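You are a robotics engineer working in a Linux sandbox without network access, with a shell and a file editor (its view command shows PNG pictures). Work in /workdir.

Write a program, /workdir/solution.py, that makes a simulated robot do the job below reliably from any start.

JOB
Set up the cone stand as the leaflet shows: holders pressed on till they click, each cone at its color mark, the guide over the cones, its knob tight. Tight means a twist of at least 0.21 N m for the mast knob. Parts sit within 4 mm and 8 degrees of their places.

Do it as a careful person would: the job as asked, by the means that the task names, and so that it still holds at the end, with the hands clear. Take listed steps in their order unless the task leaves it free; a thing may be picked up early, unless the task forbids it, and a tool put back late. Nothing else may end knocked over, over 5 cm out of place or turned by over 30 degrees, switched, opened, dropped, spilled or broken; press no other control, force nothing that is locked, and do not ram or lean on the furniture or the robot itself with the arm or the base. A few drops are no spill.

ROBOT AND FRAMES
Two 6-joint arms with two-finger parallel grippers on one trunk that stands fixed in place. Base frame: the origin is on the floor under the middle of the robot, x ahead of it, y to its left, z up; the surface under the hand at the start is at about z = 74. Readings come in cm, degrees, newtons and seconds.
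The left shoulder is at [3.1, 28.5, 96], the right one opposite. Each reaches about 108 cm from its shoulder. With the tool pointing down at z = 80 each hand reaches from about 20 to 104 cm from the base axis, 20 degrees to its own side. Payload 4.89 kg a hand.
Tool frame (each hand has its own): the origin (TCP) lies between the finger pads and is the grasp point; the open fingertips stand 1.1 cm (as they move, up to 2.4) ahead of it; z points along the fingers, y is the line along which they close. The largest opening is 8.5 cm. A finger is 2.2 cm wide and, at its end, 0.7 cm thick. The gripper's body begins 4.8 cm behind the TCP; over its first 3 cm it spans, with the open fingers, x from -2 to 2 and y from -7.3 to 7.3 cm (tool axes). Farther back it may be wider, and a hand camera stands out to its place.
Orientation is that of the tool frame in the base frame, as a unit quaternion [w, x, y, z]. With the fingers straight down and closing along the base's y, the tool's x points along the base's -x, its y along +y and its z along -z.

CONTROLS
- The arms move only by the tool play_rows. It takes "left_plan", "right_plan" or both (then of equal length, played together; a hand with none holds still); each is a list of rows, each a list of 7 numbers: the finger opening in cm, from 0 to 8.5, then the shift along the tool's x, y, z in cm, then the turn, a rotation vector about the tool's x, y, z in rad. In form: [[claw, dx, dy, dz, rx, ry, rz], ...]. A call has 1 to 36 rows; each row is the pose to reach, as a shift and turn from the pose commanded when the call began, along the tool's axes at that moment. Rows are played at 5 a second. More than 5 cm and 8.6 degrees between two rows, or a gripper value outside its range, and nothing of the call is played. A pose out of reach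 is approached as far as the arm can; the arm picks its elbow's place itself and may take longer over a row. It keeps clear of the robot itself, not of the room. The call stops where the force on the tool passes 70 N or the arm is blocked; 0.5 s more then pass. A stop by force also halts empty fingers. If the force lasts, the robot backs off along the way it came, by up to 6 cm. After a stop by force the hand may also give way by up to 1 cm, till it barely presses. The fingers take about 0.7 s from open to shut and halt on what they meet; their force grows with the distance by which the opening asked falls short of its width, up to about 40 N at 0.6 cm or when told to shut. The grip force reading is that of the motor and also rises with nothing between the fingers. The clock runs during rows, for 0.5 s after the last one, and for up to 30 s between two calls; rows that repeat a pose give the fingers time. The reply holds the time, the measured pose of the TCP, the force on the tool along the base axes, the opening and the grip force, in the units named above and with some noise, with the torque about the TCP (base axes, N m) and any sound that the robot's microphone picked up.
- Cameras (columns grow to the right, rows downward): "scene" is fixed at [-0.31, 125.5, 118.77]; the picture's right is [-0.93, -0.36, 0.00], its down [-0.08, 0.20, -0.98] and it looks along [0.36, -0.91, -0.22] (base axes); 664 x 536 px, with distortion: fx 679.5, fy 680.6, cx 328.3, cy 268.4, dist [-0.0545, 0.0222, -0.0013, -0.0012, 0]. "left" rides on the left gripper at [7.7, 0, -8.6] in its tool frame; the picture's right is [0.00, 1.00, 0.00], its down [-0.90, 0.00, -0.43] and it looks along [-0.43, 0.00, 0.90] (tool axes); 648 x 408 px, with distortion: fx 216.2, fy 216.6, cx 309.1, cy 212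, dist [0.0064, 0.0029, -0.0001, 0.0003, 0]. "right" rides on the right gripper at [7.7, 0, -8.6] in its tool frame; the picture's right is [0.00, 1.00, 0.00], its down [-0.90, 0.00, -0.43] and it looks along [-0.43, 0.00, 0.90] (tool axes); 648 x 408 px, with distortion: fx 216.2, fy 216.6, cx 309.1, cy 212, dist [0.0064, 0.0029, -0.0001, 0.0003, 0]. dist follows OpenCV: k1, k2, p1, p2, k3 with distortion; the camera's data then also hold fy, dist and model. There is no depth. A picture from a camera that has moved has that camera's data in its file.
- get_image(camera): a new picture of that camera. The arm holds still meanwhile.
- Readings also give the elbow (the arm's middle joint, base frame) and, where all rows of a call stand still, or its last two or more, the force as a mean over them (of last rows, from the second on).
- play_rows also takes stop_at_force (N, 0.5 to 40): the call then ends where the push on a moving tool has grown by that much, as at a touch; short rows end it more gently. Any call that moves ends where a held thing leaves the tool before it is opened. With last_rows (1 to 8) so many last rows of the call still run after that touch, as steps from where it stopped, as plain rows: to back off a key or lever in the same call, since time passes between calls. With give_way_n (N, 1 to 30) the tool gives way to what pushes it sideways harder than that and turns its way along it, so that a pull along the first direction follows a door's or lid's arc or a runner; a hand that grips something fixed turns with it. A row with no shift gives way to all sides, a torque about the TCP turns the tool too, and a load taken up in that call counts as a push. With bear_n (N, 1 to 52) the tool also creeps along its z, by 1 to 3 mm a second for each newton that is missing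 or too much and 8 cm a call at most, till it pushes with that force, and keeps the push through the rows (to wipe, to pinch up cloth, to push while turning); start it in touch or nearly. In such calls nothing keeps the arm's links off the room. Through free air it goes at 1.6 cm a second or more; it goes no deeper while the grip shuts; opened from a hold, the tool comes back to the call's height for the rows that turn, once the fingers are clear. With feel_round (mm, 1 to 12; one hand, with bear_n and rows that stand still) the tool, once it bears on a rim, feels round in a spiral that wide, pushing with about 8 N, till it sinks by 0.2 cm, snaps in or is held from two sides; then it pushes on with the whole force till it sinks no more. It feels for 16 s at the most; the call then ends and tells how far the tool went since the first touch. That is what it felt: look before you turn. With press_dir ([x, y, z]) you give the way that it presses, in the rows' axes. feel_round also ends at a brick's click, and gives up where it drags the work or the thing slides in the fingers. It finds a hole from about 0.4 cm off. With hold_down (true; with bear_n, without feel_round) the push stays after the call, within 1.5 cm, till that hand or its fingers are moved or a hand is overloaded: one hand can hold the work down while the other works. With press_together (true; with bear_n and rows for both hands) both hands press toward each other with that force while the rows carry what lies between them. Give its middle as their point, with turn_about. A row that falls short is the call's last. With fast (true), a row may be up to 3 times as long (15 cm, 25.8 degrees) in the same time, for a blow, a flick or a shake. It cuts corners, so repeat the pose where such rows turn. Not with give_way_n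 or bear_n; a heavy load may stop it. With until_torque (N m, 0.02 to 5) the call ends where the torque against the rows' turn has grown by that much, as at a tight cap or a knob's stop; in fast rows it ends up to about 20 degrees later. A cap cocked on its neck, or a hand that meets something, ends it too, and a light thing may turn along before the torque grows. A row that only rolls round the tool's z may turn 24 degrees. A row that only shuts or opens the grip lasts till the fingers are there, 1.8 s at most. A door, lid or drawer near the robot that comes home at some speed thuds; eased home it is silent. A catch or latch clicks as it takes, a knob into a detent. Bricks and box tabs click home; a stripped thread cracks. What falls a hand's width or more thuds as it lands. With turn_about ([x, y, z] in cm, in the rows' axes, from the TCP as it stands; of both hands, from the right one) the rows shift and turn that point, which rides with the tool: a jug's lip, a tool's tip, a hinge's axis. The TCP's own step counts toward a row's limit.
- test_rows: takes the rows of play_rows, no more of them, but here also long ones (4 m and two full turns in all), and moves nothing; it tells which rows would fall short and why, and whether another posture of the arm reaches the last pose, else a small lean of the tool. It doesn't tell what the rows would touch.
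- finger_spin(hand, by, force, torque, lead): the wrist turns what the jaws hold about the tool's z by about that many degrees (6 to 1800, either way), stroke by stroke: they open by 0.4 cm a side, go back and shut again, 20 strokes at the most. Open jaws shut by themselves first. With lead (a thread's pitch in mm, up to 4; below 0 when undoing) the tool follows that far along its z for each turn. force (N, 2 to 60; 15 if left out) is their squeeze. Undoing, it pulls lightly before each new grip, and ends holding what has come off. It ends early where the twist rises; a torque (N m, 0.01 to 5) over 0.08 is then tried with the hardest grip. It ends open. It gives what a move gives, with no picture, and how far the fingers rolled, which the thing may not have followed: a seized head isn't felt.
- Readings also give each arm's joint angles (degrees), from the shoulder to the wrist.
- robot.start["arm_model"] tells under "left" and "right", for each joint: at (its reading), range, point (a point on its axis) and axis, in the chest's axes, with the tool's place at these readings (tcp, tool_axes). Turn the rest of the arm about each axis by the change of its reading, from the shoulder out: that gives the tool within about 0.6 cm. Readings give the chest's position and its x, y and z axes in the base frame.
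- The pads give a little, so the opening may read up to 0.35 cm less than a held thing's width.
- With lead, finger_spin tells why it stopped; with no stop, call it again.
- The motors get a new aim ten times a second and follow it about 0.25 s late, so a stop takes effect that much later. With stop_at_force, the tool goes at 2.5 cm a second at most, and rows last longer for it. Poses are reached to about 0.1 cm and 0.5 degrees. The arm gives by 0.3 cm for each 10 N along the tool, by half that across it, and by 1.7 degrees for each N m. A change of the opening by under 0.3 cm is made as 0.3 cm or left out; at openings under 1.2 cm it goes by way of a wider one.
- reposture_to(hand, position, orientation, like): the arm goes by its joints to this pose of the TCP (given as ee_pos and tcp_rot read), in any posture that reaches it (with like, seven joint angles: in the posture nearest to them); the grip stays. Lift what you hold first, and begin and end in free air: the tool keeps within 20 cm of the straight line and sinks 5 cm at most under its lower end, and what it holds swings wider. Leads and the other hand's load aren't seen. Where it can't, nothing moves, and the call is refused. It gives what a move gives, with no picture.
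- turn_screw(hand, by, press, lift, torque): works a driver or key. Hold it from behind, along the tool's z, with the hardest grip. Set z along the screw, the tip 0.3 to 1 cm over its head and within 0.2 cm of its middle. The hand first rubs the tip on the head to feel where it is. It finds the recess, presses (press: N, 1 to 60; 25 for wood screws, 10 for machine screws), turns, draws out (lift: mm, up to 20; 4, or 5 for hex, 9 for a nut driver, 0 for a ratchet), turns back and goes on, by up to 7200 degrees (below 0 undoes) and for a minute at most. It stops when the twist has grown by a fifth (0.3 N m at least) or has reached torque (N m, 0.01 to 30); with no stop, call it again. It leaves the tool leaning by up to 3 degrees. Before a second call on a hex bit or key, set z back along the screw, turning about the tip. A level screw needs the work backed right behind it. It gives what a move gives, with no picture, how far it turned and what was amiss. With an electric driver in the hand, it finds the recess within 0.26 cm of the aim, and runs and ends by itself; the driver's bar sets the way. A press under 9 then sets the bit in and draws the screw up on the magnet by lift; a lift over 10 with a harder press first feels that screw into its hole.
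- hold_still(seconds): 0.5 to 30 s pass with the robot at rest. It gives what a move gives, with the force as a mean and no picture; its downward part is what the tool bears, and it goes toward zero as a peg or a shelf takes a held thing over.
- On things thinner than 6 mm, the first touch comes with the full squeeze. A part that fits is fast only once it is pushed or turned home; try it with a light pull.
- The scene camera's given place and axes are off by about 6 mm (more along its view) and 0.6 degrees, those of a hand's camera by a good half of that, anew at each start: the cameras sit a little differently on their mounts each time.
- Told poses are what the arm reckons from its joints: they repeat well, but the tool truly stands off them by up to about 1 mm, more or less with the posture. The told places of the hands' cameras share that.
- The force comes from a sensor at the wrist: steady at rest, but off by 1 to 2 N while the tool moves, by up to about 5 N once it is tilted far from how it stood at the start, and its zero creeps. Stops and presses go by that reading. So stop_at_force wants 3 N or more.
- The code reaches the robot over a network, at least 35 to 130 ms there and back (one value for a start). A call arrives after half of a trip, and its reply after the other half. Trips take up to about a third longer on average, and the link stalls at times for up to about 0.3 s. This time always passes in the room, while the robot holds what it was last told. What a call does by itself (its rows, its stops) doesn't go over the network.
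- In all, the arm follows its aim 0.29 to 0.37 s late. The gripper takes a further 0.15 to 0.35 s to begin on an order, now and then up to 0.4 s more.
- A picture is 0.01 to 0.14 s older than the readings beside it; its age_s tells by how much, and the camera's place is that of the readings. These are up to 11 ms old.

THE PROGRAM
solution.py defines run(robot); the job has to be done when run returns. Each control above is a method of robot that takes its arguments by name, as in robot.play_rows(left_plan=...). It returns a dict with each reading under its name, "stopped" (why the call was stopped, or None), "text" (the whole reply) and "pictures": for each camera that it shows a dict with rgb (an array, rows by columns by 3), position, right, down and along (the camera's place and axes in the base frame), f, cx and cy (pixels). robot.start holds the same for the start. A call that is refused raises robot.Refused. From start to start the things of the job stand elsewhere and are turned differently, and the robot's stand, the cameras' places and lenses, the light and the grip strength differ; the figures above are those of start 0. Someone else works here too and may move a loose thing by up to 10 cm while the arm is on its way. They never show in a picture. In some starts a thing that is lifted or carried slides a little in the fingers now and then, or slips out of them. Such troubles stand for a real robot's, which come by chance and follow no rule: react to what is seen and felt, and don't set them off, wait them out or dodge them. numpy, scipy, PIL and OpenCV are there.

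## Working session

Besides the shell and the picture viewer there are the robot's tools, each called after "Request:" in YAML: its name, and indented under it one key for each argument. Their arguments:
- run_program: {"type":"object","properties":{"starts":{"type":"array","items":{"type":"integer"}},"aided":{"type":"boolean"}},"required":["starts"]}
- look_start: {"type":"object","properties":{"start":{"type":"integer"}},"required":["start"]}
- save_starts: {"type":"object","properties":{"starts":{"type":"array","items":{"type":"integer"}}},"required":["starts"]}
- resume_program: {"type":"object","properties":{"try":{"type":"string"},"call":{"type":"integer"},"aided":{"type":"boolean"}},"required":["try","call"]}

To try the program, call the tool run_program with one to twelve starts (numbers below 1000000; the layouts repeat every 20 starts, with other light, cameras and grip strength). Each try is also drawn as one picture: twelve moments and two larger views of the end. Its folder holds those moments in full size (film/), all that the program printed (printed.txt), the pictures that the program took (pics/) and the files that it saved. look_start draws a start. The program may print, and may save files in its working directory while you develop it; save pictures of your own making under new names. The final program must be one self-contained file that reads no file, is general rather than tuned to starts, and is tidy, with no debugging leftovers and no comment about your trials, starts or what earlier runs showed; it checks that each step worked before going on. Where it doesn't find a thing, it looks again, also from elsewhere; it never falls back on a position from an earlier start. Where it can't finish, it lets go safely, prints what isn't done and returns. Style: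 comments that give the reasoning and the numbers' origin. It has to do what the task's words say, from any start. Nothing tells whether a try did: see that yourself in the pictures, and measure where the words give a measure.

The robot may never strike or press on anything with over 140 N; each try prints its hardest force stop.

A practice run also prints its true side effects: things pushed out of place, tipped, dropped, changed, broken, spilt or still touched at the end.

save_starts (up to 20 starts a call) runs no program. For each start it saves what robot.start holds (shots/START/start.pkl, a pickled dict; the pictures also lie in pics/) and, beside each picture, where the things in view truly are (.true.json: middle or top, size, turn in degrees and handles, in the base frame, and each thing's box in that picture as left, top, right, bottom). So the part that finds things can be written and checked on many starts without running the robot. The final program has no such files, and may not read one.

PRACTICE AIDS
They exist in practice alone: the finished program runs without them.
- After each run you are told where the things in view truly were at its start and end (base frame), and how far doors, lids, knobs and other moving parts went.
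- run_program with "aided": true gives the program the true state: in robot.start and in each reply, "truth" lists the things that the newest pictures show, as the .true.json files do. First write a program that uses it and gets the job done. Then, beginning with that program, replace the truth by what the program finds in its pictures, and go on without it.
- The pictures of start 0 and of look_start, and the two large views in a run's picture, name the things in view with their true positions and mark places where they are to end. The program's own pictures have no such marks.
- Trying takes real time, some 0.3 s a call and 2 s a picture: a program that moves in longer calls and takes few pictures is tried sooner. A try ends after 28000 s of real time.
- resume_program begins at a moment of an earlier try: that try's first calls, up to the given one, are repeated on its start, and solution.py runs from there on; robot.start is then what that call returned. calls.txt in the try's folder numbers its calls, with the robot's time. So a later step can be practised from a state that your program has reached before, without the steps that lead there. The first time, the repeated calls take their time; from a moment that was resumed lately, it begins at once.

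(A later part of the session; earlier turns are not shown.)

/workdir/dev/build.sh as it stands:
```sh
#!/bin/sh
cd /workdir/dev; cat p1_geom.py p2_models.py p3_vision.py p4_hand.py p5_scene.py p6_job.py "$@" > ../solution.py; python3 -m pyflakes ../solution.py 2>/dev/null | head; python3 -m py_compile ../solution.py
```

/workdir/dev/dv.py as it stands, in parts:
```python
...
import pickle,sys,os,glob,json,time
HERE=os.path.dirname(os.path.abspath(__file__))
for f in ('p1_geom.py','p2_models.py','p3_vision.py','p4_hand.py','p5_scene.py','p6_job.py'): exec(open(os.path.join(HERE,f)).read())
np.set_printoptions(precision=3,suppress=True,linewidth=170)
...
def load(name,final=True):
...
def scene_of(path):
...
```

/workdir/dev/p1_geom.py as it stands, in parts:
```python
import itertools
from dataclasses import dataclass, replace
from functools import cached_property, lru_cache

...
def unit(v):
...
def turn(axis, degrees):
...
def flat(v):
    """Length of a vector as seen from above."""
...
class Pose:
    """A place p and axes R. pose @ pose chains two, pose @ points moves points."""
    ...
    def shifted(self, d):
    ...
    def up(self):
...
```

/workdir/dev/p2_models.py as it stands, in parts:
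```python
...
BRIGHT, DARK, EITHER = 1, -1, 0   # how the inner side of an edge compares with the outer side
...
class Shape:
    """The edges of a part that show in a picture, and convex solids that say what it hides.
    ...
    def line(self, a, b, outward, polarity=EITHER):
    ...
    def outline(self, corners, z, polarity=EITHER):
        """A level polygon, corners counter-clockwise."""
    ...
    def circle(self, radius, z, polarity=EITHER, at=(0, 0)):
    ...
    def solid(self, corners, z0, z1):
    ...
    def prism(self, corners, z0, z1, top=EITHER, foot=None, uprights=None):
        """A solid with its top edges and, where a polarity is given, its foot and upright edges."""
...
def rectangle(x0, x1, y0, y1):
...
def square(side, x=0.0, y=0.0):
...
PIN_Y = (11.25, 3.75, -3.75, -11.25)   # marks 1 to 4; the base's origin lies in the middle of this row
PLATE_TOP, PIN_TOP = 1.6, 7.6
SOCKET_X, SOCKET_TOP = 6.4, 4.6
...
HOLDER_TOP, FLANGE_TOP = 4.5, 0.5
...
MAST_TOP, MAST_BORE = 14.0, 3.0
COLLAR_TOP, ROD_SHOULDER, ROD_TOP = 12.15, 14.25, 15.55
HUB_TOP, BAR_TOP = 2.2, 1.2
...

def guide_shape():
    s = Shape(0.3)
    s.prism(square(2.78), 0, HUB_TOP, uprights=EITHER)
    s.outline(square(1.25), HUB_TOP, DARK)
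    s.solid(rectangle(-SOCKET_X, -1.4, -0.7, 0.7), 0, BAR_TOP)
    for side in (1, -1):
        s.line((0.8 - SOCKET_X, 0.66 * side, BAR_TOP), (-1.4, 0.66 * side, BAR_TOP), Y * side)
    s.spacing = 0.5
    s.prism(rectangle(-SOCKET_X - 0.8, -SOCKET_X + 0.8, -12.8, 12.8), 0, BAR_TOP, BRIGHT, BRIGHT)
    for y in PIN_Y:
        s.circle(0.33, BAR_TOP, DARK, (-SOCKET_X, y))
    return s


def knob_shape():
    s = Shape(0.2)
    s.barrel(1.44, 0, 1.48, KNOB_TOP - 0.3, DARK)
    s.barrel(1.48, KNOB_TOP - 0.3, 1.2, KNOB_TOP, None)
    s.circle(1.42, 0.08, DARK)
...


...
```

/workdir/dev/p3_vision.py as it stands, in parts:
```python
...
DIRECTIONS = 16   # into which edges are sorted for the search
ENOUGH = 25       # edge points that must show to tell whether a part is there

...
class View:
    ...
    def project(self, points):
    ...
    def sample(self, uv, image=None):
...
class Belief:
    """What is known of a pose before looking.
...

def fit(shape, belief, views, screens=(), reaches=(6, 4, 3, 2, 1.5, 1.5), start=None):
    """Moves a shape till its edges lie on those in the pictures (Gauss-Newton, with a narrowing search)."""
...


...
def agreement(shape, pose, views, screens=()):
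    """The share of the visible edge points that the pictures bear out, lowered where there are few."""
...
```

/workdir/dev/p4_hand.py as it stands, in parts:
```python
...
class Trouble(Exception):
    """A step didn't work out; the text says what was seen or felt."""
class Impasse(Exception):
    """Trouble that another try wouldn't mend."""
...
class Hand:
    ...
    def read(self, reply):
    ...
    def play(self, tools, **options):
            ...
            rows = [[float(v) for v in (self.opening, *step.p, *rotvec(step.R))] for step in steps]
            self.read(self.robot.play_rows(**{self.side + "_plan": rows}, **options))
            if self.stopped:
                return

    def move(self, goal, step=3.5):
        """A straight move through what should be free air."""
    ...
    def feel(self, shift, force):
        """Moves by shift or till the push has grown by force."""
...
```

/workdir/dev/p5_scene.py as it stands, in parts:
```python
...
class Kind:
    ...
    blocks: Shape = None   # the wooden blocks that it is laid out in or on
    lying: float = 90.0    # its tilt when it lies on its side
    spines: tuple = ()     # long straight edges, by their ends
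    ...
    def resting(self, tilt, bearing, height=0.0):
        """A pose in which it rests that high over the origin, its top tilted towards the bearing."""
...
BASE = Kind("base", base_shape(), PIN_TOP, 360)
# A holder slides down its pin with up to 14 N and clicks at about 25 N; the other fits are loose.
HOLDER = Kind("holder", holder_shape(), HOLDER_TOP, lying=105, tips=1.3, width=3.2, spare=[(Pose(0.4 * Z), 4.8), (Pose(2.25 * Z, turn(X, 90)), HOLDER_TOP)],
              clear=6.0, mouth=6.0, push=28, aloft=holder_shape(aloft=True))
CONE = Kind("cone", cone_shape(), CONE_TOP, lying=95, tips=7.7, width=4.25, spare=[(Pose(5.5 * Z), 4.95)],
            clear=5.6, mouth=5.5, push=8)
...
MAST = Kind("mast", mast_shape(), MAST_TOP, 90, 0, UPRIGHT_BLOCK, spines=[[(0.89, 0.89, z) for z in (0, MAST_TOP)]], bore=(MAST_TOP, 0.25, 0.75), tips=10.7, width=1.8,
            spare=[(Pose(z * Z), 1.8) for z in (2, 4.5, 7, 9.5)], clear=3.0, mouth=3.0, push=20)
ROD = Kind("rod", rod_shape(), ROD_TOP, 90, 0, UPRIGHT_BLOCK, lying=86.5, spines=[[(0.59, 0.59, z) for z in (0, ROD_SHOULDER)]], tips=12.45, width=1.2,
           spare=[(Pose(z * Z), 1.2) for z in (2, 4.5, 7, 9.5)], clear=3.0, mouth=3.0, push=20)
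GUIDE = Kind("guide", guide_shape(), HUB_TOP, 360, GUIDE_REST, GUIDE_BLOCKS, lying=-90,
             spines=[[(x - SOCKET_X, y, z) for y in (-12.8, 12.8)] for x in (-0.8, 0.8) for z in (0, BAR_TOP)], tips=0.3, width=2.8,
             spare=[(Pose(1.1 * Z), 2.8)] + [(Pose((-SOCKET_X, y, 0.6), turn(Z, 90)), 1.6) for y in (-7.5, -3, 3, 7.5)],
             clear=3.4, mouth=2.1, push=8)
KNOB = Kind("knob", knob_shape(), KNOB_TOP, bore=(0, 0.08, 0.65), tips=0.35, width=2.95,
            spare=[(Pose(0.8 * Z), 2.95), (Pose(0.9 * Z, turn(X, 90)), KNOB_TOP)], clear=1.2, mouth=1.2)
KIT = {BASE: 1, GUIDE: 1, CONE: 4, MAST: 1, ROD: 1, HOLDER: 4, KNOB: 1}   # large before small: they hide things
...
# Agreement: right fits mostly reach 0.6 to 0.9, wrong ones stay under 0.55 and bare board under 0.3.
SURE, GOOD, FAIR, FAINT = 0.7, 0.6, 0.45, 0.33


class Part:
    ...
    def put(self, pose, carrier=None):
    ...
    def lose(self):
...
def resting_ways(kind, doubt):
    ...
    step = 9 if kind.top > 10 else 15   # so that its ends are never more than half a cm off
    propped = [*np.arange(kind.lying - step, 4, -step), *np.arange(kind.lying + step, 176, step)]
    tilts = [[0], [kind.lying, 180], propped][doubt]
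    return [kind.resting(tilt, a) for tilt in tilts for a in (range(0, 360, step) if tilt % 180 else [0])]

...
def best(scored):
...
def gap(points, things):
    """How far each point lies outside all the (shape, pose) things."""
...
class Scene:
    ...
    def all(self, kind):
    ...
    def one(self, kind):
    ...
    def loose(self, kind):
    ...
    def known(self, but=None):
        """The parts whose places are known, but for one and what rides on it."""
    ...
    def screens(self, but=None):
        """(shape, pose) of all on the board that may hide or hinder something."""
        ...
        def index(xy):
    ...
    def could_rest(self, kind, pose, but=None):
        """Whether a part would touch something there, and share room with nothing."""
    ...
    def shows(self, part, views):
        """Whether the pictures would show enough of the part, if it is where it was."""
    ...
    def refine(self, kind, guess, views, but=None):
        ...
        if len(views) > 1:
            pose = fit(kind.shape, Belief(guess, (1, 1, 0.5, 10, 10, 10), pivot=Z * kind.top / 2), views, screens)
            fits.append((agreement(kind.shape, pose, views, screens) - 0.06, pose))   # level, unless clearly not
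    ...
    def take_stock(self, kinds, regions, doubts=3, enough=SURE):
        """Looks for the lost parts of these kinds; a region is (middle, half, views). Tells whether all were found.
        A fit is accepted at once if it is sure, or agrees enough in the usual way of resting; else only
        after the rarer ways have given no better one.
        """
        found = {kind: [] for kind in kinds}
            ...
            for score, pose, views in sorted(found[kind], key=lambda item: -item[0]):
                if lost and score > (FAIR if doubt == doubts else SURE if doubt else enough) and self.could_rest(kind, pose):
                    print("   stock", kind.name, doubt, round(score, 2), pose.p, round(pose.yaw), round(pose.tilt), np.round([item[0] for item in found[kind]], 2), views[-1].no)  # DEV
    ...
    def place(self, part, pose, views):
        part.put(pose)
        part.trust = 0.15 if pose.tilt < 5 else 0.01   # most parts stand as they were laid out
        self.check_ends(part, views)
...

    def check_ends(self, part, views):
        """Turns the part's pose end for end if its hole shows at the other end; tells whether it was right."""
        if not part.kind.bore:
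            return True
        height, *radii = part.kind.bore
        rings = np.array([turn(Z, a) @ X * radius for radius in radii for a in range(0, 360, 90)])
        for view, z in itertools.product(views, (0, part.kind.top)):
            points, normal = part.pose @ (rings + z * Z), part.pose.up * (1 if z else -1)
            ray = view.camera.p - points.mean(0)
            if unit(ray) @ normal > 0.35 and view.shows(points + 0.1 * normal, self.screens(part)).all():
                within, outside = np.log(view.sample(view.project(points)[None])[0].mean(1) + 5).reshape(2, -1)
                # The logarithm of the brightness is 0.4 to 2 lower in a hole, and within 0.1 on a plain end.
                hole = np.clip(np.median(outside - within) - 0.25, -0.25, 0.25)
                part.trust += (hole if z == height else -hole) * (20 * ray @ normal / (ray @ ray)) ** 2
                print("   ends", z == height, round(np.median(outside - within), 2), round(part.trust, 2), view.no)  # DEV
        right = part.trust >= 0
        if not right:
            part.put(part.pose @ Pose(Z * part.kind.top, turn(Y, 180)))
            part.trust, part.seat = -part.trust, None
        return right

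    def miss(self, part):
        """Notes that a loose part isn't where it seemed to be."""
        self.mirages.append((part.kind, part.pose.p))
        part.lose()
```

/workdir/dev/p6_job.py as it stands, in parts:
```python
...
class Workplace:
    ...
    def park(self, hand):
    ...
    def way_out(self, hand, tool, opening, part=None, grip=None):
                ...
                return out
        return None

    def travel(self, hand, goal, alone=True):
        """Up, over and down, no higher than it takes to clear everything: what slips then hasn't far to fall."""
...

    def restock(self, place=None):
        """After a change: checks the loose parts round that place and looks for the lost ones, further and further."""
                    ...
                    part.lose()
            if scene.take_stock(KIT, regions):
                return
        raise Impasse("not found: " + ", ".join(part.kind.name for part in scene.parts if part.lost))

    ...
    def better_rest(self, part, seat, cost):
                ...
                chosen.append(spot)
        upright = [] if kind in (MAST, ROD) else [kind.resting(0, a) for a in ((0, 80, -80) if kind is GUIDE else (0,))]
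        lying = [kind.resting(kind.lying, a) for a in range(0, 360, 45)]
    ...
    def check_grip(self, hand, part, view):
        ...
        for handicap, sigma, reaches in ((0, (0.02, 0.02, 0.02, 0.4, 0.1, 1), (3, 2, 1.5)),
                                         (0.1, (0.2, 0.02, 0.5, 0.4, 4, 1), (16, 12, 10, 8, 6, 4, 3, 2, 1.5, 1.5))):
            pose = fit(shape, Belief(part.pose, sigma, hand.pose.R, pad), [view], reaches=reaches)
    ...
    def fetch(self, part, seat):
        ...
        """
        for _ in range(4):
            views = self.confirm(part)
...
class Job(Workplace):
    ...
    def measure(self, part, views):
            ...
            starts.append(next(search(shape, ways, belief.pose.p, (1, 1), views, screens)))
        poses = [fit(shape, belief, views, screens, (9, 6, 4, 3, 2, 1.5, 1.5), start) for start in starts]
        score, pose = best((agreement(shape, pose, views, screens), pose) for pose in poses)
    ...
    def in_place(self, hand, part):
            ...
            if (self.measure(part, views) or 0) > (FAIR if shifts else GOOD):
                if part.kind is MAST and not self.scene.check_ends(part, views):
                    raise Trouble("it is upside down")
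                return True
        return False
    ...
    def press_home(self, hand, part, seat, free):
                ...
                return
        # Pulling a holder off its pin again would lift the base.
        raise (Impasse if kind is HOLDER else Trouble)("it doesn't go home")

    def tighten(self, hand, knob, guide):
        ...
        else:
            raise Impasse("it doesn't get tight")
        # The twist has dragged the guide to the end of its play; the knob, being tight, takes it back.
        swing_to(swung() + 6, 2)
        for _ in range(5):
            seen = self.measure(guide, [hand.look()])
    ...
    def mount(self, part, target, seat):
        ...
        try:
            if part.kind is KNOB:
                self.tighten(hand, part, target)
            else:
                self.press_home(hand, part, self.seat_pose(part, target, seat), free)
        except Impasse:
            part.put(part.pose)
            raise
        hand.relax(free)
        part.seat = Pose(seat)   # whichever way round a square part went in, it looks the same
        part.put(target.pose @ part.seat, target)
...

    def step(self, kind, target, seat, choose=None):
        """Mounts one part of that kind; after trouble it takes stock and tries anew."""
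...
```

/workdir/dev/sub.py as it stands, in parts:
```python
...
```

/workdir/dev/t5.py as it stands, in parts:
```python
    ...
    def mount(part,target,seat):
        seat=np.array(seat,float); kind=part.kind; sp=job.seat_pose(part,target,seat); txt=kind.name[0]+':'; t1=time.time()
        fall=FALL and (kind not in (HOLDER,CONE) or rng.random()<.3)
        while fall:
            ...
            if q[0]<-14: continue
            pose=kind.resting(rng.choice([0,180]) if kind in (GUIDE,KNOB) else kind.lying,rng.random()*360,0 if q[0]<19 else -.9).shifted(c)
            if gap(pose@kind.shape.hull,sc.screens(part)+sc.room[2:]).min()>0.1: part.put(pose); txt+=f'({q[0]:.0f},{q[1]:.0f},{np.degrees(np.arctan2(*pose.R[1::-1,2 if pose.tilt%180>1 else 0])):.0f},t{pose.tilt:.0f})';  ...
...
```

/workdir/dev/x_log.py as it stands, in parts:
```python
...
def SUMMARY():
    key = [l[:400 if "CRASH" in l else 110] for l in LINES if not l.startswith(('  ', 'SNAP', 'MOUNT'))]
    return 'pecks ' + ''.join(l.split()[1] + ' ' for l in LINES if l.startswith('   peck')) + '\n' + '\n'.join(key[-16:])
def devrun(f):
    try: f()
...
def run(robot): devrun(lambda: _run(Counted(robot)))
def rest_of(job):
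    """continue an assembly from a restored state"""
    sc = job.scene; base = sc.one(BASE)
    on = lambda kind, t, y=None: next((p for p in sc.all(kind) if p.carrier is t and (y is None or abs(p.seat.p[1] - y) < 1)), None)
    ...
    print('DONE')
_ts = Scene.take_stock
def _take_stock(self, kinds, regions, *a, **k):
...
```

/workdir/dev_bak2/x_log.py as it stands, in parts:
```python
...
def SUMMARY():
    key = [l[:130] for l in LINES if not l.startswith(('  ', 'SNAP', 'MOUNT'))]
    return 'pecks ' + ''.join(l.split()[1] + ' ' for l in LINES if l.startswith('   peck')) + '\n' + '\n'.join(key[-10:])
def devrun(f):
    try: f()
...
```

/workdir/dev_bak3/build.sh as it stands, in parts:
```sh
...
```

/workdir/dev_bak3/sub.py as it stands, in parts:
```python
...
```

View /tmp/a.png

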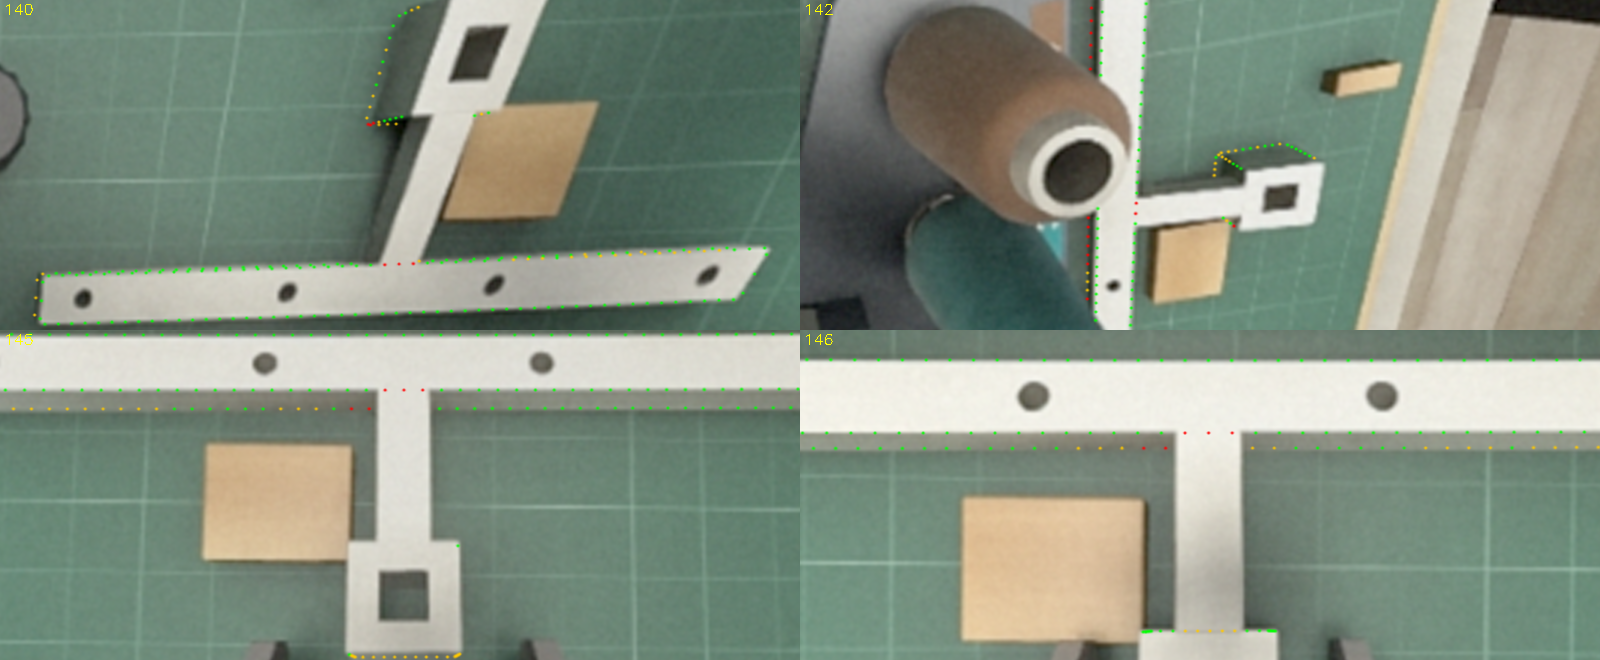

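```bash
cd /workdir/dev && python3 - <<'E'
from sub import *
span('p2_models.py','def guide_shape():','def knob_shape','''def guide_shape():
    """A hub, an arm and a bar with four eyes, all flush at the foot."""
    s = Shape(0.3)
    s.prism(square(2.78), 0, HUB_TOP, uprights=EITHER)
    s.outline(square(2.7), 0)   # drawn in a little, so that it shows only when the guide lies on its back
    s.solid(rectangle(-SOCKET_X, -1.39, -0.7, 0.7), 0, BAR_TOP)
    for z in (0, HUB_TOP):
        s.outline(square(1.25), z, DARK)
    for side, z in itertools.product((1, -1), (0, BAR_TOP)):
        s.line((0.8 - SOCKET_X, 0.66 * side, z), (-1.4, 0.66 * side, z), Y * side)
    s.spacing = 0.5
    s.prism(rectangle(-SOCKET_X - 0.8, -SOCKET_X + 0.8, -12.8, 12.8), 0, BAR_TOP, BRIGHT, BRIGHT)
    for y, z in itertools.product(PIN_Y, (0, BAR_TOP)):
        s.circle(0.33, z, DARK, (-SOCKET_X, y))
    return s


''')
E
cat > /tmp/g1.py <<'E'
exec(open('/workdir/dev/dv.py').read().replace("os.path.dirname(os.path.abspath(__file__))","'/workdir/dev'"))
V=load('029_start0'); sc=scene_of('029_start0/snap_610.pkl'); g=sc.one(GUIDE); S=sc.screens(g)
def both(pose,views):
    out=[]
    for t in (None,0,10):
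        fl=pose if t is None else pose@Pose((-SOCKET_X,0,BAR_TOP),turn(Y,t)@turn(X,180))@Pose((SOCKET_X,0,0))
        p=fit(GUIDE.shape,Belief(fl,(1,1,.5,10,10,10)),views,S,(12,9,6,4,3,2,1.5,1.5)); out.append((round(agreement(GUIDE.shape,p,views,S),2),p.p,round(p.tilt)))
    print([v.no for v in views],out)
both(g.pose,V[140:144]); both(g.pose,V[144:146]); both(g.pose,V[144:145])
for n in (132,133,134):
    pose=[p for k,p,h in V[n].parts if k=='guide'][0]; both(pose,V[n:n+1])
both(pose,V[132:134])
for n in (1,2,3,4,5,6,7,8,9): print(n,V[n].tag,round(agreement(GUIDE.shape,pose,[V[n]]),2),end=';')
g.lose(); t=time.time(); sc.take_stock(KIT,[(g.middle,(16,16),V[140:144])]); print(time.time()-t)
E
python3 /tmp/g1.py
```

```text
[140, 141, 142, 143] [(np.float64(0.72), array([47.313,  3.095, 75.096]), 1), (np.float64(0.76), array([47.392,  3.091, 77.129]), 172), (np.float64(0.6), array([47.305,  3.089, 75.821]), 177)]
[144, 145] [(np.float64(0.82), array([47.245,  3.09 , 75.539]), 5), (np.float64(0.9), array([47.413,  3.095, 77.262]), 171), (np.float64(0.89), array([47.404,  3.096, 77.17 ]), 171)]
[144] [(np.float64(0.83), array([47.24 ,  3.143, 75.419]), 4), (np.float64(0.9), array([47.409,  3.096, 77.238]), 171), (np.float64(0.9), array([47.415,  3.097, 77.151]), 171)]
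[132] [(np.float64(0.92), array([49.956,  6.617, 75.982]), 1), (np.float64(0.8), array([49.893,  6.62 , 77.855]), 173), (np.float64(0.79), array([49.938,  6.613, 77.201]), 179)]
[133] [(np.float64(0.85), array([49.938,  6.637, 75.888]), 0), (np.float64(0.77), array([49.937,  6.645, 77.175]), 179), (np.float64(0.76), array([49.942,  6.643, 77.081]), 180)]
[134] [(np.float64(0.84), array([49.928,  6.622, 75.905]), 0), (np.float64(0.75), array([49.926,  6.618, 77.199]), 179), (np.float64(0.73), array([49.931,  6.621, 77.065]), 180)]
[132, 133] [(np.float64(0.89), array([49.946,  6.632, 75.942]), 0), (np.float64(0.78), array([49.934,  6.637, 77.233]), 179), (np.float64(0.78), array([49.938,  6.636, 77.183]), 179)]
1 survey<assemble 0.35;2 look_from<calibrate_camera 0.72;3 look_from<calibrate_camera 0.74;4 look_from<calibrate_camera 0.79;5 look_from<calibrate_camera 0.85;6 look_from<calibrate_camera 0.82;7 look_from<calibrate_camera 0.78;8 look_from<look_over 0.92;9 look_from<look_over 0.73;   stock guide 1 0.72 [47.322  3.098 74.977] -179 0 [0.34 0.36 0.72 0.65 0.59 0.33 0.37] 143
20.922332525253296
```

```bash
cd /workdir/dev && python3 - <<'E'
from sub import *
span('p5_scene.py','    def check_ends(self','    def miss(','''    def check_ends(self, part, views):
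        """Turns the part's pose over once the pictures speak for that; tells whether it was the right way up."""
        kind, screens = part.kind, self.screens(part)
        other = part.pose @ Pose(Z * kind.top, turn(Y, 180))
        if kind is GUIDE:   # on its back its bar looks the same, but the hub no longer stands proud of it
            guesses = part.pose, part.pose @ Pose(Z * BAR_TOP, turn(X, 180))
            own, other = (fit(kind.shape, Belief(pose, ROUGHLY), views, screens, (12, 9, *REACHES)) for pose in guesses)
            part.trust += agreement(kind.shape, own, views, screens) - agreement(kind.shape, other, views, screens)
            print("   ends guide", round(part.trust, 2), views[-1].no)  # DEV
        for view, z in itertools.product(views, (0, kind.top)) if kind.bore else ():
            height, *radii = kind.bore
            points = part.pose @ [turn(Z, a) @ (radius, 0, z) for radius in radii for a in range(0, 360, 90)]
            normal, ray = part.pose.up * (1 if z else -1), view.camera.p - points.mean(0)
            if unit(ray) @ normal > 0.35 and view.shows(points + 0.1 * normal, screens).all():
                within, outside = np.log(view.sample(view.project(points)[None])[0].mean(1) + 5).reshape(2, -1)
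                # The logarithm of the brightness is 0.4 to 2 lower in a hole, and within 0.1 on a plain end.
                hole = np.clip(np.median(outside - within) - 0.25, -0.25, 0.25)
                part.trust += (hole if z == height else -hole) * (20 * ray @ normal / (ray @ ray)) ** 2
                print("   ends", z == height, round(np.median(outside - within), 2), round(part.trust, 2), view.no)  # DEV
        right = part.trust >= 0
        if not right:
            part.put(other)
            part.trust, part.seat = -part.trust, None
        return right

''')
sub('p5_scene.py','''        part.trust = 0.15 if pose.tilt < 5 else 0.01   # most parts stand as they were laid out''',
'''        part.trust = 0.15 if pose.tilt < 5 and not part.home else 0.01   # the parts are laid out the right way up''',
'Belief(guess, (1, 1, 0.5, 10, 10, 10), pivot','Belief(guess, ROUGHLY, pivot',
'SURE, GOOD, FAIR, FAINT = 0.7, 0.6, 0.45, 0.33\n','SURE, GOOD, FAIR, FAINT = 0.7, 0.6, 0.45, 0.33\nROUGHLY = (1, 1, 0.5, 10, 10, 10)   # cm and degrees by which a guess at a fallen part may be off\n',
'''                if lost and score > (FAIR if doubt == doubts else SURE if doubt else enough) and self.could_rest(kind, pose):''',
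'''                least = FAIR if doubt == doubts else 0.5 if kind is BASE else SURE if doubt else enough
                if lost and score > least and self.could_rest(kind, pose):''',
'''        after the rarer ways have given no better one.
''','''        after the rarer ways have given no better one. The base has faint edges, and nothing looks like it.
''')
sub('p3_vision.py','reaches=(6, 4, 3, 2, 1.5, 1.5), start','reaches=REACHES, start',
'ENOUGH = 25 ','REACHES = (6, 4, 3, 2, 1.5, 1.5)   # px across an edge that the rounds of a fit look for it\nENOUGH = 25 ')
sub('p6_job.py','(9, 6, 4, 3, 2, 1.5, 1.5), start','(9, *REACHES), start','(16, 12, 10, 8, 6, 4, 3, 2, 1.5, 1.5)','(16, 12, 10, 8, *REACHES)')
span('p6_job.py','        upright = [] if kind in (MAST, ROD)','        return None\n\n    # ---','''        stages = [[] if kind in (MAST, ROD) else [kind.resting(0, a) for a in ((0, 80, -80) if kind is GUIDE else (0,))]]
        stages += [[kind.resting(tilt, a) for a in range(0, 360, 45)] for tilt in kind.lying]
        for (stage, ways), spot in itertools.product(enumerate(stages), chosen):
            options = []
            for pose in (way.shifted(spot) for way in ways):
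                plan = self.plan(part, part.squared, pose.shifted(0.25 * Z)) if gap(pose @ kind.shape.hull, others).min() > 1 else [np.inf]
                if plan[0] < np.inf:
                    goals = [way.shifted(spot + 0.25 * Z) for way in stages[stage - 1]] if stage else []
                    then = min([self.plan(part, pose, goal)[0] + 3 for goal in goals] or [self.plan(part, pose, seat, True)[0]])
                    options += [(-plan[0] - 2 * then, plan, pose)] if then < cost - 1.5 else []
            if options:
                return best(options)[1:]
''')
sub('p5_scene.py','    lying: float = 90.0    # its tilt when it lies on its side','    lying: tuple = (90,)   # its tilts when it lies on its side and, if it takes two grips to right it, on its back',
'lying=105,','lying=(105,),','lying=95,','lying=(95,),','lying=86.5,','lying=(86.5,),','lying=-90,','lying=(-90, -170),',
'''    propped = [*np.arange(kind.lying - step, 4, -step), *np.arange(kind.lying + step, 176, step)]
    tilts = [[0], [kind.lying, 180], propped][doubt]''','''    side = kind.lying[0]
    tilts = [[0], [side, 180], [*np.arange(side - step, 4, -step), *np.arange(side + step, 176, step)]][doubt]''')
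s=open('t5.py').read()
s=s.replace("pose=kind.resting(rng.choice([0,180]) if kind in (GUIDE,KNOB) else kind.lying,","pose=kind.resting(-170 if kind is GUIDE else rng.choice([0,180]) if kind is KNOB else kind.lying[0],")
s=s.replace("fall=FALL and (kind not in (HOLDER,CONE) or rng.random()<.3)","fall=FALL and (kind not in (HOLDER,CONE) or rng.random()<.3) and kind.name in os.environ.get('ONLY',kind.name)").replace("for _ in range(4):","for _ in range(5):")
open('t5.py','w').write(s)
E
python3 /tmp/g1.py | tail -3; (ONLY=guide python3 t5.py fall 0 1 2 3 > /tmp/o1 & ONLY=guide SEED=1 python3 t5.py fall 4 5 6 7 > /tmp/o2; wait; cat /tmp/o1 /tmp/o2)
```

```text
1 survey<assemble 0.35;2 look_from<calibrate_camera 0.72;3 look_from<calibrate_camera 0.74;4 look_from<calibrate_camera 0.79;5 look_from<calibrate_camera 0.85;6 look_from<calibrate_camera 0.82;7 look_from<calibrate_camera 0.78;8 look_from<look_over 0.92;9 look_from<look_over 0.73;   stock guide 1 0.72 [47.322  3.098 74.977] -179 0 [0.34 0.36 0.72 0.65 0.59 0.33 0.37] 143
   ends guide -0.03 143
14.145738363265991
0 [56.   6.6] g:(-13,-4,15,t170)L10/105>10/45(t170) L35/135>45/0(t90) L50/0>40/0(t0) L0/0>0/0 c0.7 44s 55s
1 [56.3  1.9] g:(-14,1,-9,t170)L20/-9>60/-0(t90) L40/-0>50/-100(t0) L0/80>0/-0 c1.2 13s 24s
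2 [66.4 12.9] g:(-6,-6,63,t170)L20/-117>60/0(t90) L50/0>40/0(t0) L0/0>0/1 c0.9 20s 33s
3 [61.3 -2.5] g:(-11,12,-38,t170)L20/-38>60/-0(t90) L50/-0>40/-100(t0) L0/80>0/-0 c1.4 15s 24s
4 [51.2 10.2] g:(-9,5,42,t170)L18/131>18/44(t170) L20/-45>60/-45(t90) L40/-45>50/-100(t0) L0/80>0/-0 c1.0 24s 33s
5 [56.2 12.8] g:(-11,-2,27,t170)L20/27>60/-0(t90) L50/-0>40/-100(t0) L0/80>0/-1 c1.1 15s 25s
6 [71.5 -4. ] g:(-11,-3,-54,t170)R18/38>18/46(t170) L35/135>45/0(t90) L60/0>30/0(t0) L20/0>20/0 c2.0 52s 62s
7 [72.  11.3] g:(-12,-3,47,t170)L35/-133>45/0(t90) L60/0>30/0(t0) L10/0>10/0 c1.4 13s 24s
```

```bash
cd /workdir/dev && python3 - <<'E'
from sub import *
sub('p6_job.py','''        # Pulling a holder off its pin again would lift the base.
        raise (Impasse if kind is HOLDER else Trouble)("it doesn't go home")
''','''        if left < kind.mouth - 1:   # it is let go where it sticks, as pulling it would lift what it sticks on
            part.lose()
        raise (Impasse if kind is HOLDER and part.lost else Trouble)(f"the {kind.name} doesn't go home")
''','''        else:
            raise Impasse("it doesn't get tight")
''','''        else:
            knob.lose()
            raise Impasse("the knob doesn't get tight")
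''','''        try:
            if part.kind is KNOB:
                self.tighten(hand, part, target)
            else:
                self.press_home(hand, part, self.seat_pose(part, target, seat), free)
        except Impasse:
            part.put(part.pose)
            raise
''','''        if part.kind is KNOB:
            self.tighten(hand, part, target)
        else:
            self.press_home(hand, part, self.seat_pose(part, target, seat), free)
''','''    def restock(self, place=None):''','''    def restock(self, place=None, kinds=KIT):''',
'''            if scene.take_stock(KIT, regions):
                return
''','''            if scene.take_stock(kinds, regions):
                return
''',
'''                if part.kind is MAST and not self.scene.check_ends(part, views):
                    raise Trouble("it is upside down")
''','''                if part.kind is MAST and not self.scene.check_ends(part, views):
                    raise Trouble("it is upside down")
''')
span('p6_job.py','    def step(self, kind',None,'''    def missing(self):
        """Looks over the stand; returns the parts that should sit loosely on it and aren't seen there."""
        base = self.scene.one(BASE)
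        hand, parts = self.nearest_hand(base.middle), [part for kind in (CONE, MAST, ROD, GUIDE) for part in self.scene.all(kind) if part.carrier]
        views = [self.look_from(hand, base.pose @ (-6, y, 24)) for y in (9, -9) if parts]
        return [part for part in parts if (self.measure(part, views) or 0) < GOOD and not self.in_place(hand, part)]

    def recover(self, part, target, seat):
        """After trouble with a part: frees the hands and finds out where everything is now."""
        base = self.scene.one(BASE)
        self.free_hands()
        if base.lost:
            self.restock(base.middle, [BASE])
        for other in self.missing():
            other.lose()
        if part.lost and flat(part.pose.p - self.seat_pose(part, target, seat).p) < 7:
            self.look_on_seat(part, self.seat_pose(part, target, seat))
        self.restock(part.middle)

    def todo(self):
        """(kind, target, seat in the target's frame) for those of the leaflet's steps that aren't done, in its order."""
        scene = self.scene
        base, mast, rod, guide = map(scene.one, (BASE, MAST, ROD, GUIDE))
        holders = sorted((part for part in scene.all(HOLDER) if part.seat), key=lambda part: -part.seat.p[1])
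        steps = [(HOLDER, base, (0, y, PLATE_TOP)) for y in PIN_Y]
        steps += [(CONE, holder, (0, 0, FLANGE_TOP)) for holder in holders]
        steps += [(MAST, base, (SOCKET_X, 0, PLATE_TOP)), (ROD, mast, (0, 0, MAST_TOP - MAST_BORE)),
                  (GUIDE, rod, (0, 0, COLLAR_TOP)), (KNOB, guide, (0, 0, HUB_TOP))]
        done = [(part.kind, part.carrier, tuple(part.seat.p)) for part in scene.parts if part.seat]
        return [step for step in steps if step not in done]

    def choose(self, kind):
        """The loose part for the next step: the nearest, or the cone that the best pairing of colours gives its mark."""
        parts = self.scene.loose(kind)
        if kind is not CONE:
            return min(parts, key=lambda part: flat(part.middle - self.scene.one(BASE).middle))
        marks = [self.marks[PIN_Y.index(holder.seat.p[1])] for kind, holder, _ in self.todo() if kind is CONE]

        def misfit(order):
            d = np.array([cone.colour - colour for cone, colour in zip(order, marks)])
            light = d.mean(1)   # orange and brown differ mostly in lightness, which the lamps shift for all alike
            return np.sum((d - light[:, None]) ** 2) + 0.3 * np.sum((light - light.mean()) ** 2)
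        print("   colours", np.round(sorted(misfit(o) for o in itertools.permutations(parts))[:2], 3))  # DEV
        return min(itertools.permutations(parts), key=misfit)[0]

    def assemble(self):
        """Does the first step that isn't done, till none is left."""
        step, troubles = None, []
        while self.todo():
            try:
                if step:
                    self.recover(*step)
                kind, target, seat = self.todo()[0]
                step = self.choose(kind), target, np.array(seat, float)
                self.mount(*step)
                step = None
            except Trouble as trouble:
                part = step[0]
                print(f"Trouble with the {part.kind.name}: {trouble}.")
                troubles.append(part)
                if troubles.count(part) == ATTEMPTS:
                    raise Impasse(f"the {part.kind.name} couldn't be fitted") from trouble

    def retire(self):
        """Lets go of everything and takes the hands away; straight up, where no way to their corners is known."""
        if self.scene:
            with suppress(Trouble):
                self.free_hands()
            for hand in self.hands:
                try:
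                    self.park(hand)
                except Trouble:
                    hand.feel(12 * Z, 10)


def run(robot):
    job, unseen = Job(robot), []
    try:
        job.survey()
        job.assemble()
        unseen = job.missing()
    except (Trouble, Impasse) as trouble:
        print(f"Stopping: {trouble}.")
    left = [part for part in job.scene.parts[1:] if part in unseen or not isinstance(part.carrier, Part)] if job.scene else None
    job.retire()
    if left == []:
        print("The stand is set up.")
    else:
        print("Not in place:", ", ".join(part.kind.name for part in left) if left else "everything")
''')
sub('p1_geom.py','import itertools\n','import itertools\nfrom contextlib import suppress\n')
sub('p4_hand.py','''            self.read(self.robot.play_rows(**{self.side + "_plan": rows}, **options))
''','''            try:
                self.read(self.robot.play_rows(**{self.side + "_plan": rows}, **options))
            except self.robot.Refused as refusal:
                raise Trouble(f"a move was refused ({refusal})") from refusal
''')
span('x_log.py','def rest_of(job):','_ts = Scene','''def rest_of(job):
    job.assemble(); print('missing', [p.kind.name for p in job.missing()]); job.retire(); print('DONE')
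''')
sub('x_log.py','> 1500','> 900')
E
sed -i 's/^DROPS = .*/DROPS = dict(holder=0, cone=0, mast=0, rod=0, guide=1, knob=1)/' x_drop.py
cat > k6.py <<'E'

def run(robot):
    def f():
        job = restore(Counted(robot, 572), '/workdir/runs/029_start0/snap_572.pkl')
        sc = job.scene; job.hands[0].gripped = 2.8
        job.recover(sc.one(GUIDE), sc.one(ROD), np.array((0, 0, COLLAR_TOP), float)); rest_of(job)
    devrun(f)
E
./build.sh x_log.py k6.py; sed -n 570,574p ../runs/029_start0/calls.txt | cut -c1-150
```

```text
570 997.7 s play_rows
571 1000.1 s play_rows
572 1001.7 s play_rows
573 1004.3 s hold_still
574 1006.1 s play_rows
```

Request:
resume_program:
  try: "029_start0"
  call: 572
  aided: true

```text
start 0: the program ran to its end; ended at 1549 s after 276 calls; force stops 0; side effects: none; picture: runs/030_start0/film.png
truly, at the start (base frame, cm): cone stand base middle [62.6, 6.7, 78.7], turned -90.0 degrees; thread cone middle [59.7, 44.8, 80.6], turned 145.0 degrees; thread cone middle [50.7, 28.5, 80.6], turned 177.0 degrees; thread cone middle [60.8, 30.3, 80.6], turned 144.0 degrees; thread cone middle [47.8, 43.5, 80.6], turned 114.0 degrees; lower mast middle [66.7, -15.3, 81.9], turned -90.0 degrees; mast rod middle [66.8, -23.3, 82.7], turned -90.0 degrees; thread guide middle [47.0, 6.6, 77.0], turned -90.0 degrees; cone holder middle [46.5, -26.8, 77.1], turned 90.0 degrees; cone holder middle [42.8, -34.9, 77.1], turned 17.0 degrees; cone holder middle [56.5, -16.0, 77.1], turned 45.0 degrees; cone holder middle [59.7, -30.9, 77.1], turned 136.0 degrees; mast knob middle [48.7, -11.9, 75.8], turned 90.0 degrees; cone stand board middle [56.0, 6.6, 75.6], turned -90.0 degrees; cone stand leaflet middle [86.6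, 5.5, 87.3], turned -85.0 degrees
truly, at the end (base frame, cm): cone stand base middle [62.6, 6.7, 78.7], turned -89.0 degrees; thread cone middle [60.6, 17.9, 82.7], turned 145.0 degrees; thread cone middle [60.7, 10.5, 82.7], turned 133.0 degrees; thread cone middle [60.8, 2.9, 82.7], turned 96.0 degrees; thread cone middle [60.9, -4.5, 82.7], turned 69.0 degrees; lower mast middle [67.0, 6.7, 83.5], turned -89.0 degrees; mast rod middle [66.6, 6.6, 95.3], turned -89.0 degrees; thread guide middle [63.5, 6.5, 100.7], turned -90.0 degrees; cone holder middle [60.7, 10.5, 78.7], turned 41.0 degrees; cone holder middle [60.9, -4.6, 78.7], turned 46.0 degrees; cone holder middle [60.6, 17.9, 78.7], turned 45.0 degrees; cone holder middle [60.8, 2.9, 78.7], turned 107.0 degrees; mast knob middle [66.3, 6.5, 102.8], turned 74.0 degrees
pecks 0 0 
missing []
DONE
```

```bash
cd /workdir/runs/030_start0 && cut -c1-170 dev.txt | grep -v "^   turn" | head -70; grep "^   turn" dev.txt | tail -22 | cut -c1-110
```

```text
SNAP free_hands  call 572 cpu 1
   measure base 0.81 moved [0.064 0.075 0.007] top [60.856  6.687 82.462] yaw 0.7 tilt 0.1 1
   measure cone 0.88 moved [-0.066  0.027  0.026] top [60.81   2.958 88.39 ] yaw 0.7 tilt 0.1 1
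   measure base 0.81 moved [-0.002 -0.     0.006] top [60.854  6.686 82.468] yaw 0.7 tilt 0.1 1
   measure cone 0.9 moved [-0.132 -0.029  0.018] top [60.582 17.967 88.397] yaw 0.7 tilt 0.2 1
   measure base 0.81 moved [-0.002  0.     0.005] top [60.853  6.686 82.473] yaw 0.7 tilt 0.1 1
   measure holder 0.25 moved [-0.023  0.008 -0.001] top [60.977 -4.553 80.962] yaw 0.7 tilt 0.1 1
   measure cone 0.93 moved [ 0.012  0.037 -0.002] top [61.012 -4.548 88.368] yaw 0.7 tilt 0.1 1
   measure base 0.81 moved [-0.001  0.     0.004] top [60.852  6.686 82.477] yaw 0.8 tilt 0.0 1
   measure cone 0.88 moved [-0.124  0.043  0.014] top [60.738 10.5   88.401] yaw 0.7 tilt 0.2 1
   measure base 0.81 moved [-0.001 -0.     0.003] top [60.851  6.686 82.48 ] yaw 0.8 tilt 0.0 1
   measure mast 0.96 moved [ 0.006  0.04  -0.001] top [67.202  6.795 90.481] yaw 1.3 tilt 0.0 1
   measure base 0.8 moved [-0.001 -0.     0.003] top [60.851  6.686 82.483] yaw 0.8 tilt 0.0 1
   measure mast 0.96 moved [ 0. -0. -0.] top [67.203  6.795 90.483] yaw 1.3 tilt 0.0 1
   measure base 0.82 moved [-0.022  0.024 -0.006] top [60.829  6.71  82.477] yaw 0.8 tilt 0.1 2
   measure mast 0.96 moved [ 0.058  0.013 -0.   ] top [67.357  6.834 90.476] yaw 1.2 tilt 0.5 2
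   measure base 0.74 moved [-0.018 -0.086 -0.013] top [60.81   6.624 82.464] yaw 0.7 tilt 0.1 4
   measure mast 0.81 moved [-0.04  -0.006 -0.002] top [67.148  6.71  90.463] yaw 2.6 tilt 0.2 4
   measure rod 0.77 moved [ 0.024 -0.033  0.021] top [ 67.227   6.74  103.034] yaw 0.1 tilt 0.2 4
   on seat 0.04 [ 0.019 -0.006 -0.008]
   track base 0.78 [60.861  6.675 74.879] 0.5 0.0 12
   track knob 0.93 [ 48.743 -11.937  74.92 ] 0.4 0.0 12
   ends False -0.01 0.75 9
   ends False 0.01 0.82 11
   stock guide 2 0.71 [47.342  3.09  74.973] -179 0 [0.37 0.35 0.64 0.36 0.71 0.36 0.35 0.36 0.41 0.37 0.35 0.34] 12
   ends guide -0.03 12
   truth guide off [-2.8 -0.1  0.3] tilt 170 at [50.1, 3.2, 75.7]
   take_stock ['guide'] True 50 s
SNAP mount guide call 623 cpu 59
MOUNT guide [47.412  3.087 77.124]
   track guide 0.79 [47.402  3.084 77.314] 0.8 170.5 15
   ends guide 0.12 15
   plan inf (array([60.14 , 39.618, 82.088]), 90)
   pick guide left heading 1 lean 120 tool tilt 51
   track guide 0.76 [47.408  3.092 77.328] 1.7 170.3 15
   ends guide 0.23 15
   track guide 0.64 [47.657  3.177 77.349] 2.1 170.3 17
   ends guide 0.5 17
   grip guide 0 0.6 pad [0.037 0.004 0.019] foot [0.037 0.006 0.019] rot [ 0.176  0.028 -0.051] w 2.81 19
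   grip guide 0.1 0.63 pad [ 0.141  0.014 -0.103] foot [ 0.141  0.015 -0.104] rot [ 0.294 -0.088  0.027] w 2.81 19
   track guide 0.58 [60.092 39.583 82.107] -0.3 90.2 22
   ends guide 0.59 22
   plan 4.08 (array([59.04 , 39.618, 74.888]), 0)
   pick guide left heading 0 lean 30 tool tilt 60
   track guide 0.57 [60.091 39.561 82.138] -0.2 90.1 22
   ends guide 0.64 22
   track guide 0.66 [60.057 39.592 82.129] -0.2 90.1 24
   ends guide 0.74 24
   grip guide 0 0.89 pad [0.002 0.013 0.024] foot [0.001 0.01  0.024] rot [ 0.129 -0.029 -0.061] w 2.81 26
   grip guide 0.1 0.89 pad [-0.023  0.013  0.061] foot [-0.014  0.01   0.066] rot [ 0.133  0.314 -0.061] w 2.81 26
   track guide 0.93 [59.025 39.61  74.937] 0.2 0.4 27
   ends guide 0.85 27
   plan 0.74 False
   pick guide left heading 0 lean 0 tool tilt 0
   track guide 0.9 [59.024 39.625 74.89 ] 0.2 0.0 27
   ends guide 0.98 27
   track guide 0.85 [59.025 39.652 74.907] 0.2 0.0 29
   ends guide 1.1 29
   grip guide 0 0.82 pad [ 0.     0.02  -0.003] foot [ 0.001  0.022 -0.003] rot [-0.082  0.015  0.091] w 2.81 33
   grip guide 0.1 0.82 pad [ 0.     0.021 -0.002] foot [ 0.001  0.023 -0.002] rot [-0.08   0.03   0.094] w 2.81 33
   measure base 0.65 moved [ 0.041  0.006 -0.006] top [60.895  6.682 82.472] yaw 0.9 tilt 0.0 33
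   measure mast 0.74 moved [-0.05  -0.058  0.001] top [67.155  6.744 90.477] yaw 0.5 tilt 0.3 33
   measure rod 0.84 moved [-0.057 -0.03  -0.008] top [ 67.238   6.795 103.039] yaw 1.1 tilt 0.4 33
   peck 0 sunk 1.0 off [-0.016  0.066] [-1.3  0.3  0.6] None
   press 8 left [0.016 0.034 0.051] [-1.7  0.3  7.1] False
   measure base 0.73 moved [-0.045 -0.016 -0.003] top [60.85   6.665 82.469] yaw 0.6 tilt 0.0 34
   measure guide 0.92 moved [-0.696  0.068  0.016] top [ 66.35    6.798 101.848] yaw 0.7 tilt 3.3 34
SNAP mount knob call 714 cpu 95
MOUNT knob [ 48.743 -11.937  74.92 ]
   track knob 0.84 [ 48.631 -11.962  74.919] 0.4 0.0 35
   turn -80 -0.016 3.0 [-0.5  0.6  1.4] 0 False 80 tip 0.96
   turn -80 0.015 2.88 [1.4 0.6 3.3] 0 False 240 tip 0.57
   turn -80 0.03 2.95 [0.6 0.8 3. ] 0 False 401 tip 0.65
   turn -80 0.031 2.95 [1.6 0.6 2.9] 0 False 561 tip 0.66
   turn -80 0.031 2.88 [0.8 1.  2.9] 0 False 721 tip 0.69
   turn -80 0.046 3.0 [0.6 0.9 3.2] 0 False 881 tip 0.69
   turn -80 0.017 2.88 [0.5 0.3 3.1] 0 False 1041 tip 0.66
   turn -80 0.031 2.95 [1.1 0.4 3.6] 0 False 1201 tip 0.72
   turn -80 0.057 2.95 [1.6 0.6 2.7] 0 False 1361 tip 0.66
   turn -80 0.035 2.88 [0.3 0.8 3.2] 0 False 1522 tip 0.67
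   turn -80 0.02 3.0 [0.7 0.2 2.6] 0 False 1681 tip 0.7
   turn -80 0.039 2.93 [1.5 0.  3. ] 0 False 1841 tip 0.67
   turn -80 0.017 2.95 [1.6 0.9 3.4] 0 False 2002 tip 0.7
   turn -80 0.059 3.0 [1.3 0.7 3. ] 0 False 2162 tip 0.69
   turn 54 -0.037 2.83 [-0.5  0.5  0.1] 8 True 2187 tip 0.73
   turn 51 0.05 2.83 [0.3 0.5 0.3] 7 False 2191 tip 0.75
   turn 47 0.141 2.83 [-0.2  0.9  0.6] 8 False 2194 tip 0.73
   turn 44 0.19 2.83 [-0.7  1.6  0.5] 8 False 2198 tip 0.74
   turn 39 0.22 2.83 [-0.7  0.9  0.3] 8 False 2203 tip 0.73
   turn 36 0.271 2.83 [-0.4  0.7  0.5] 8 False 2206 tip 0.73
   turn 32 0.322 2.88 [0.5 1.1 0.7] 8 False 2210 tip 0.73
   turn 28 0.368 2.88 [1.3 0.3 0.7] 8 False 2214 tip 0.75
```

View /workdir/runs/030_start0/film.png

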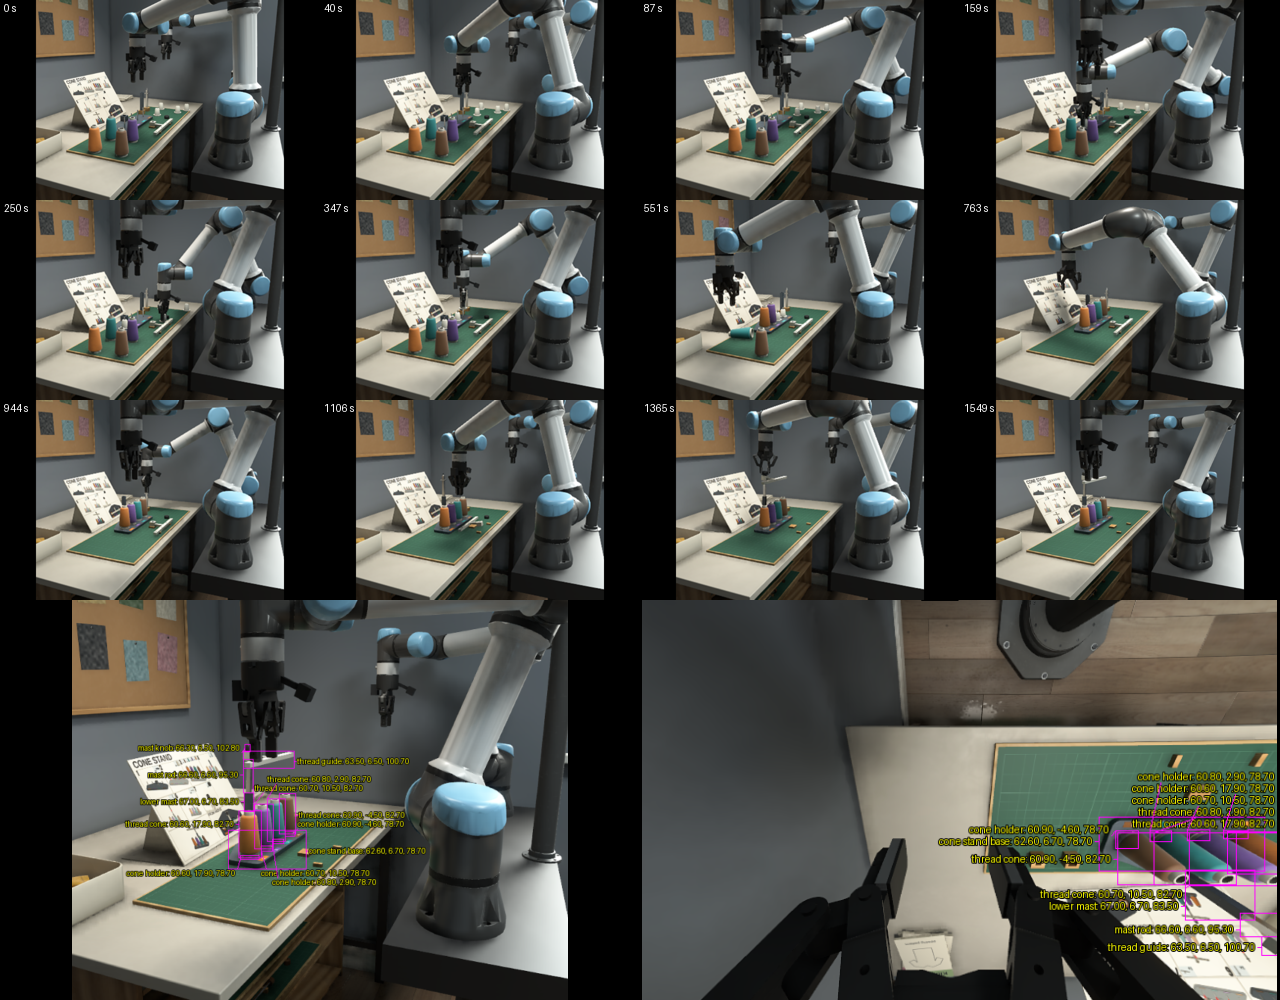

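```bash
cd /workdir/dev && python3 - <<'E'
from sub import *
sub('p6_job.py','base.pose @ (-6, y, 24)) for y in (9, -9)','base.pose @ (-8, y, 32)) for y in (14, -14)')
sub('x_log.py',"'\\n'.join(key[-16:])","'\\n'.join(key[-10:])")
E
./build.sh x_log.py; ls ../runs/030_start0
```

```text
calls.txt
dev.txt
film
film.png
log.pkl
pics
printed.txt
snap_572.pkl
snap_623.pkl
snap_714.pkl
snap_844.pkl
solution.py
```

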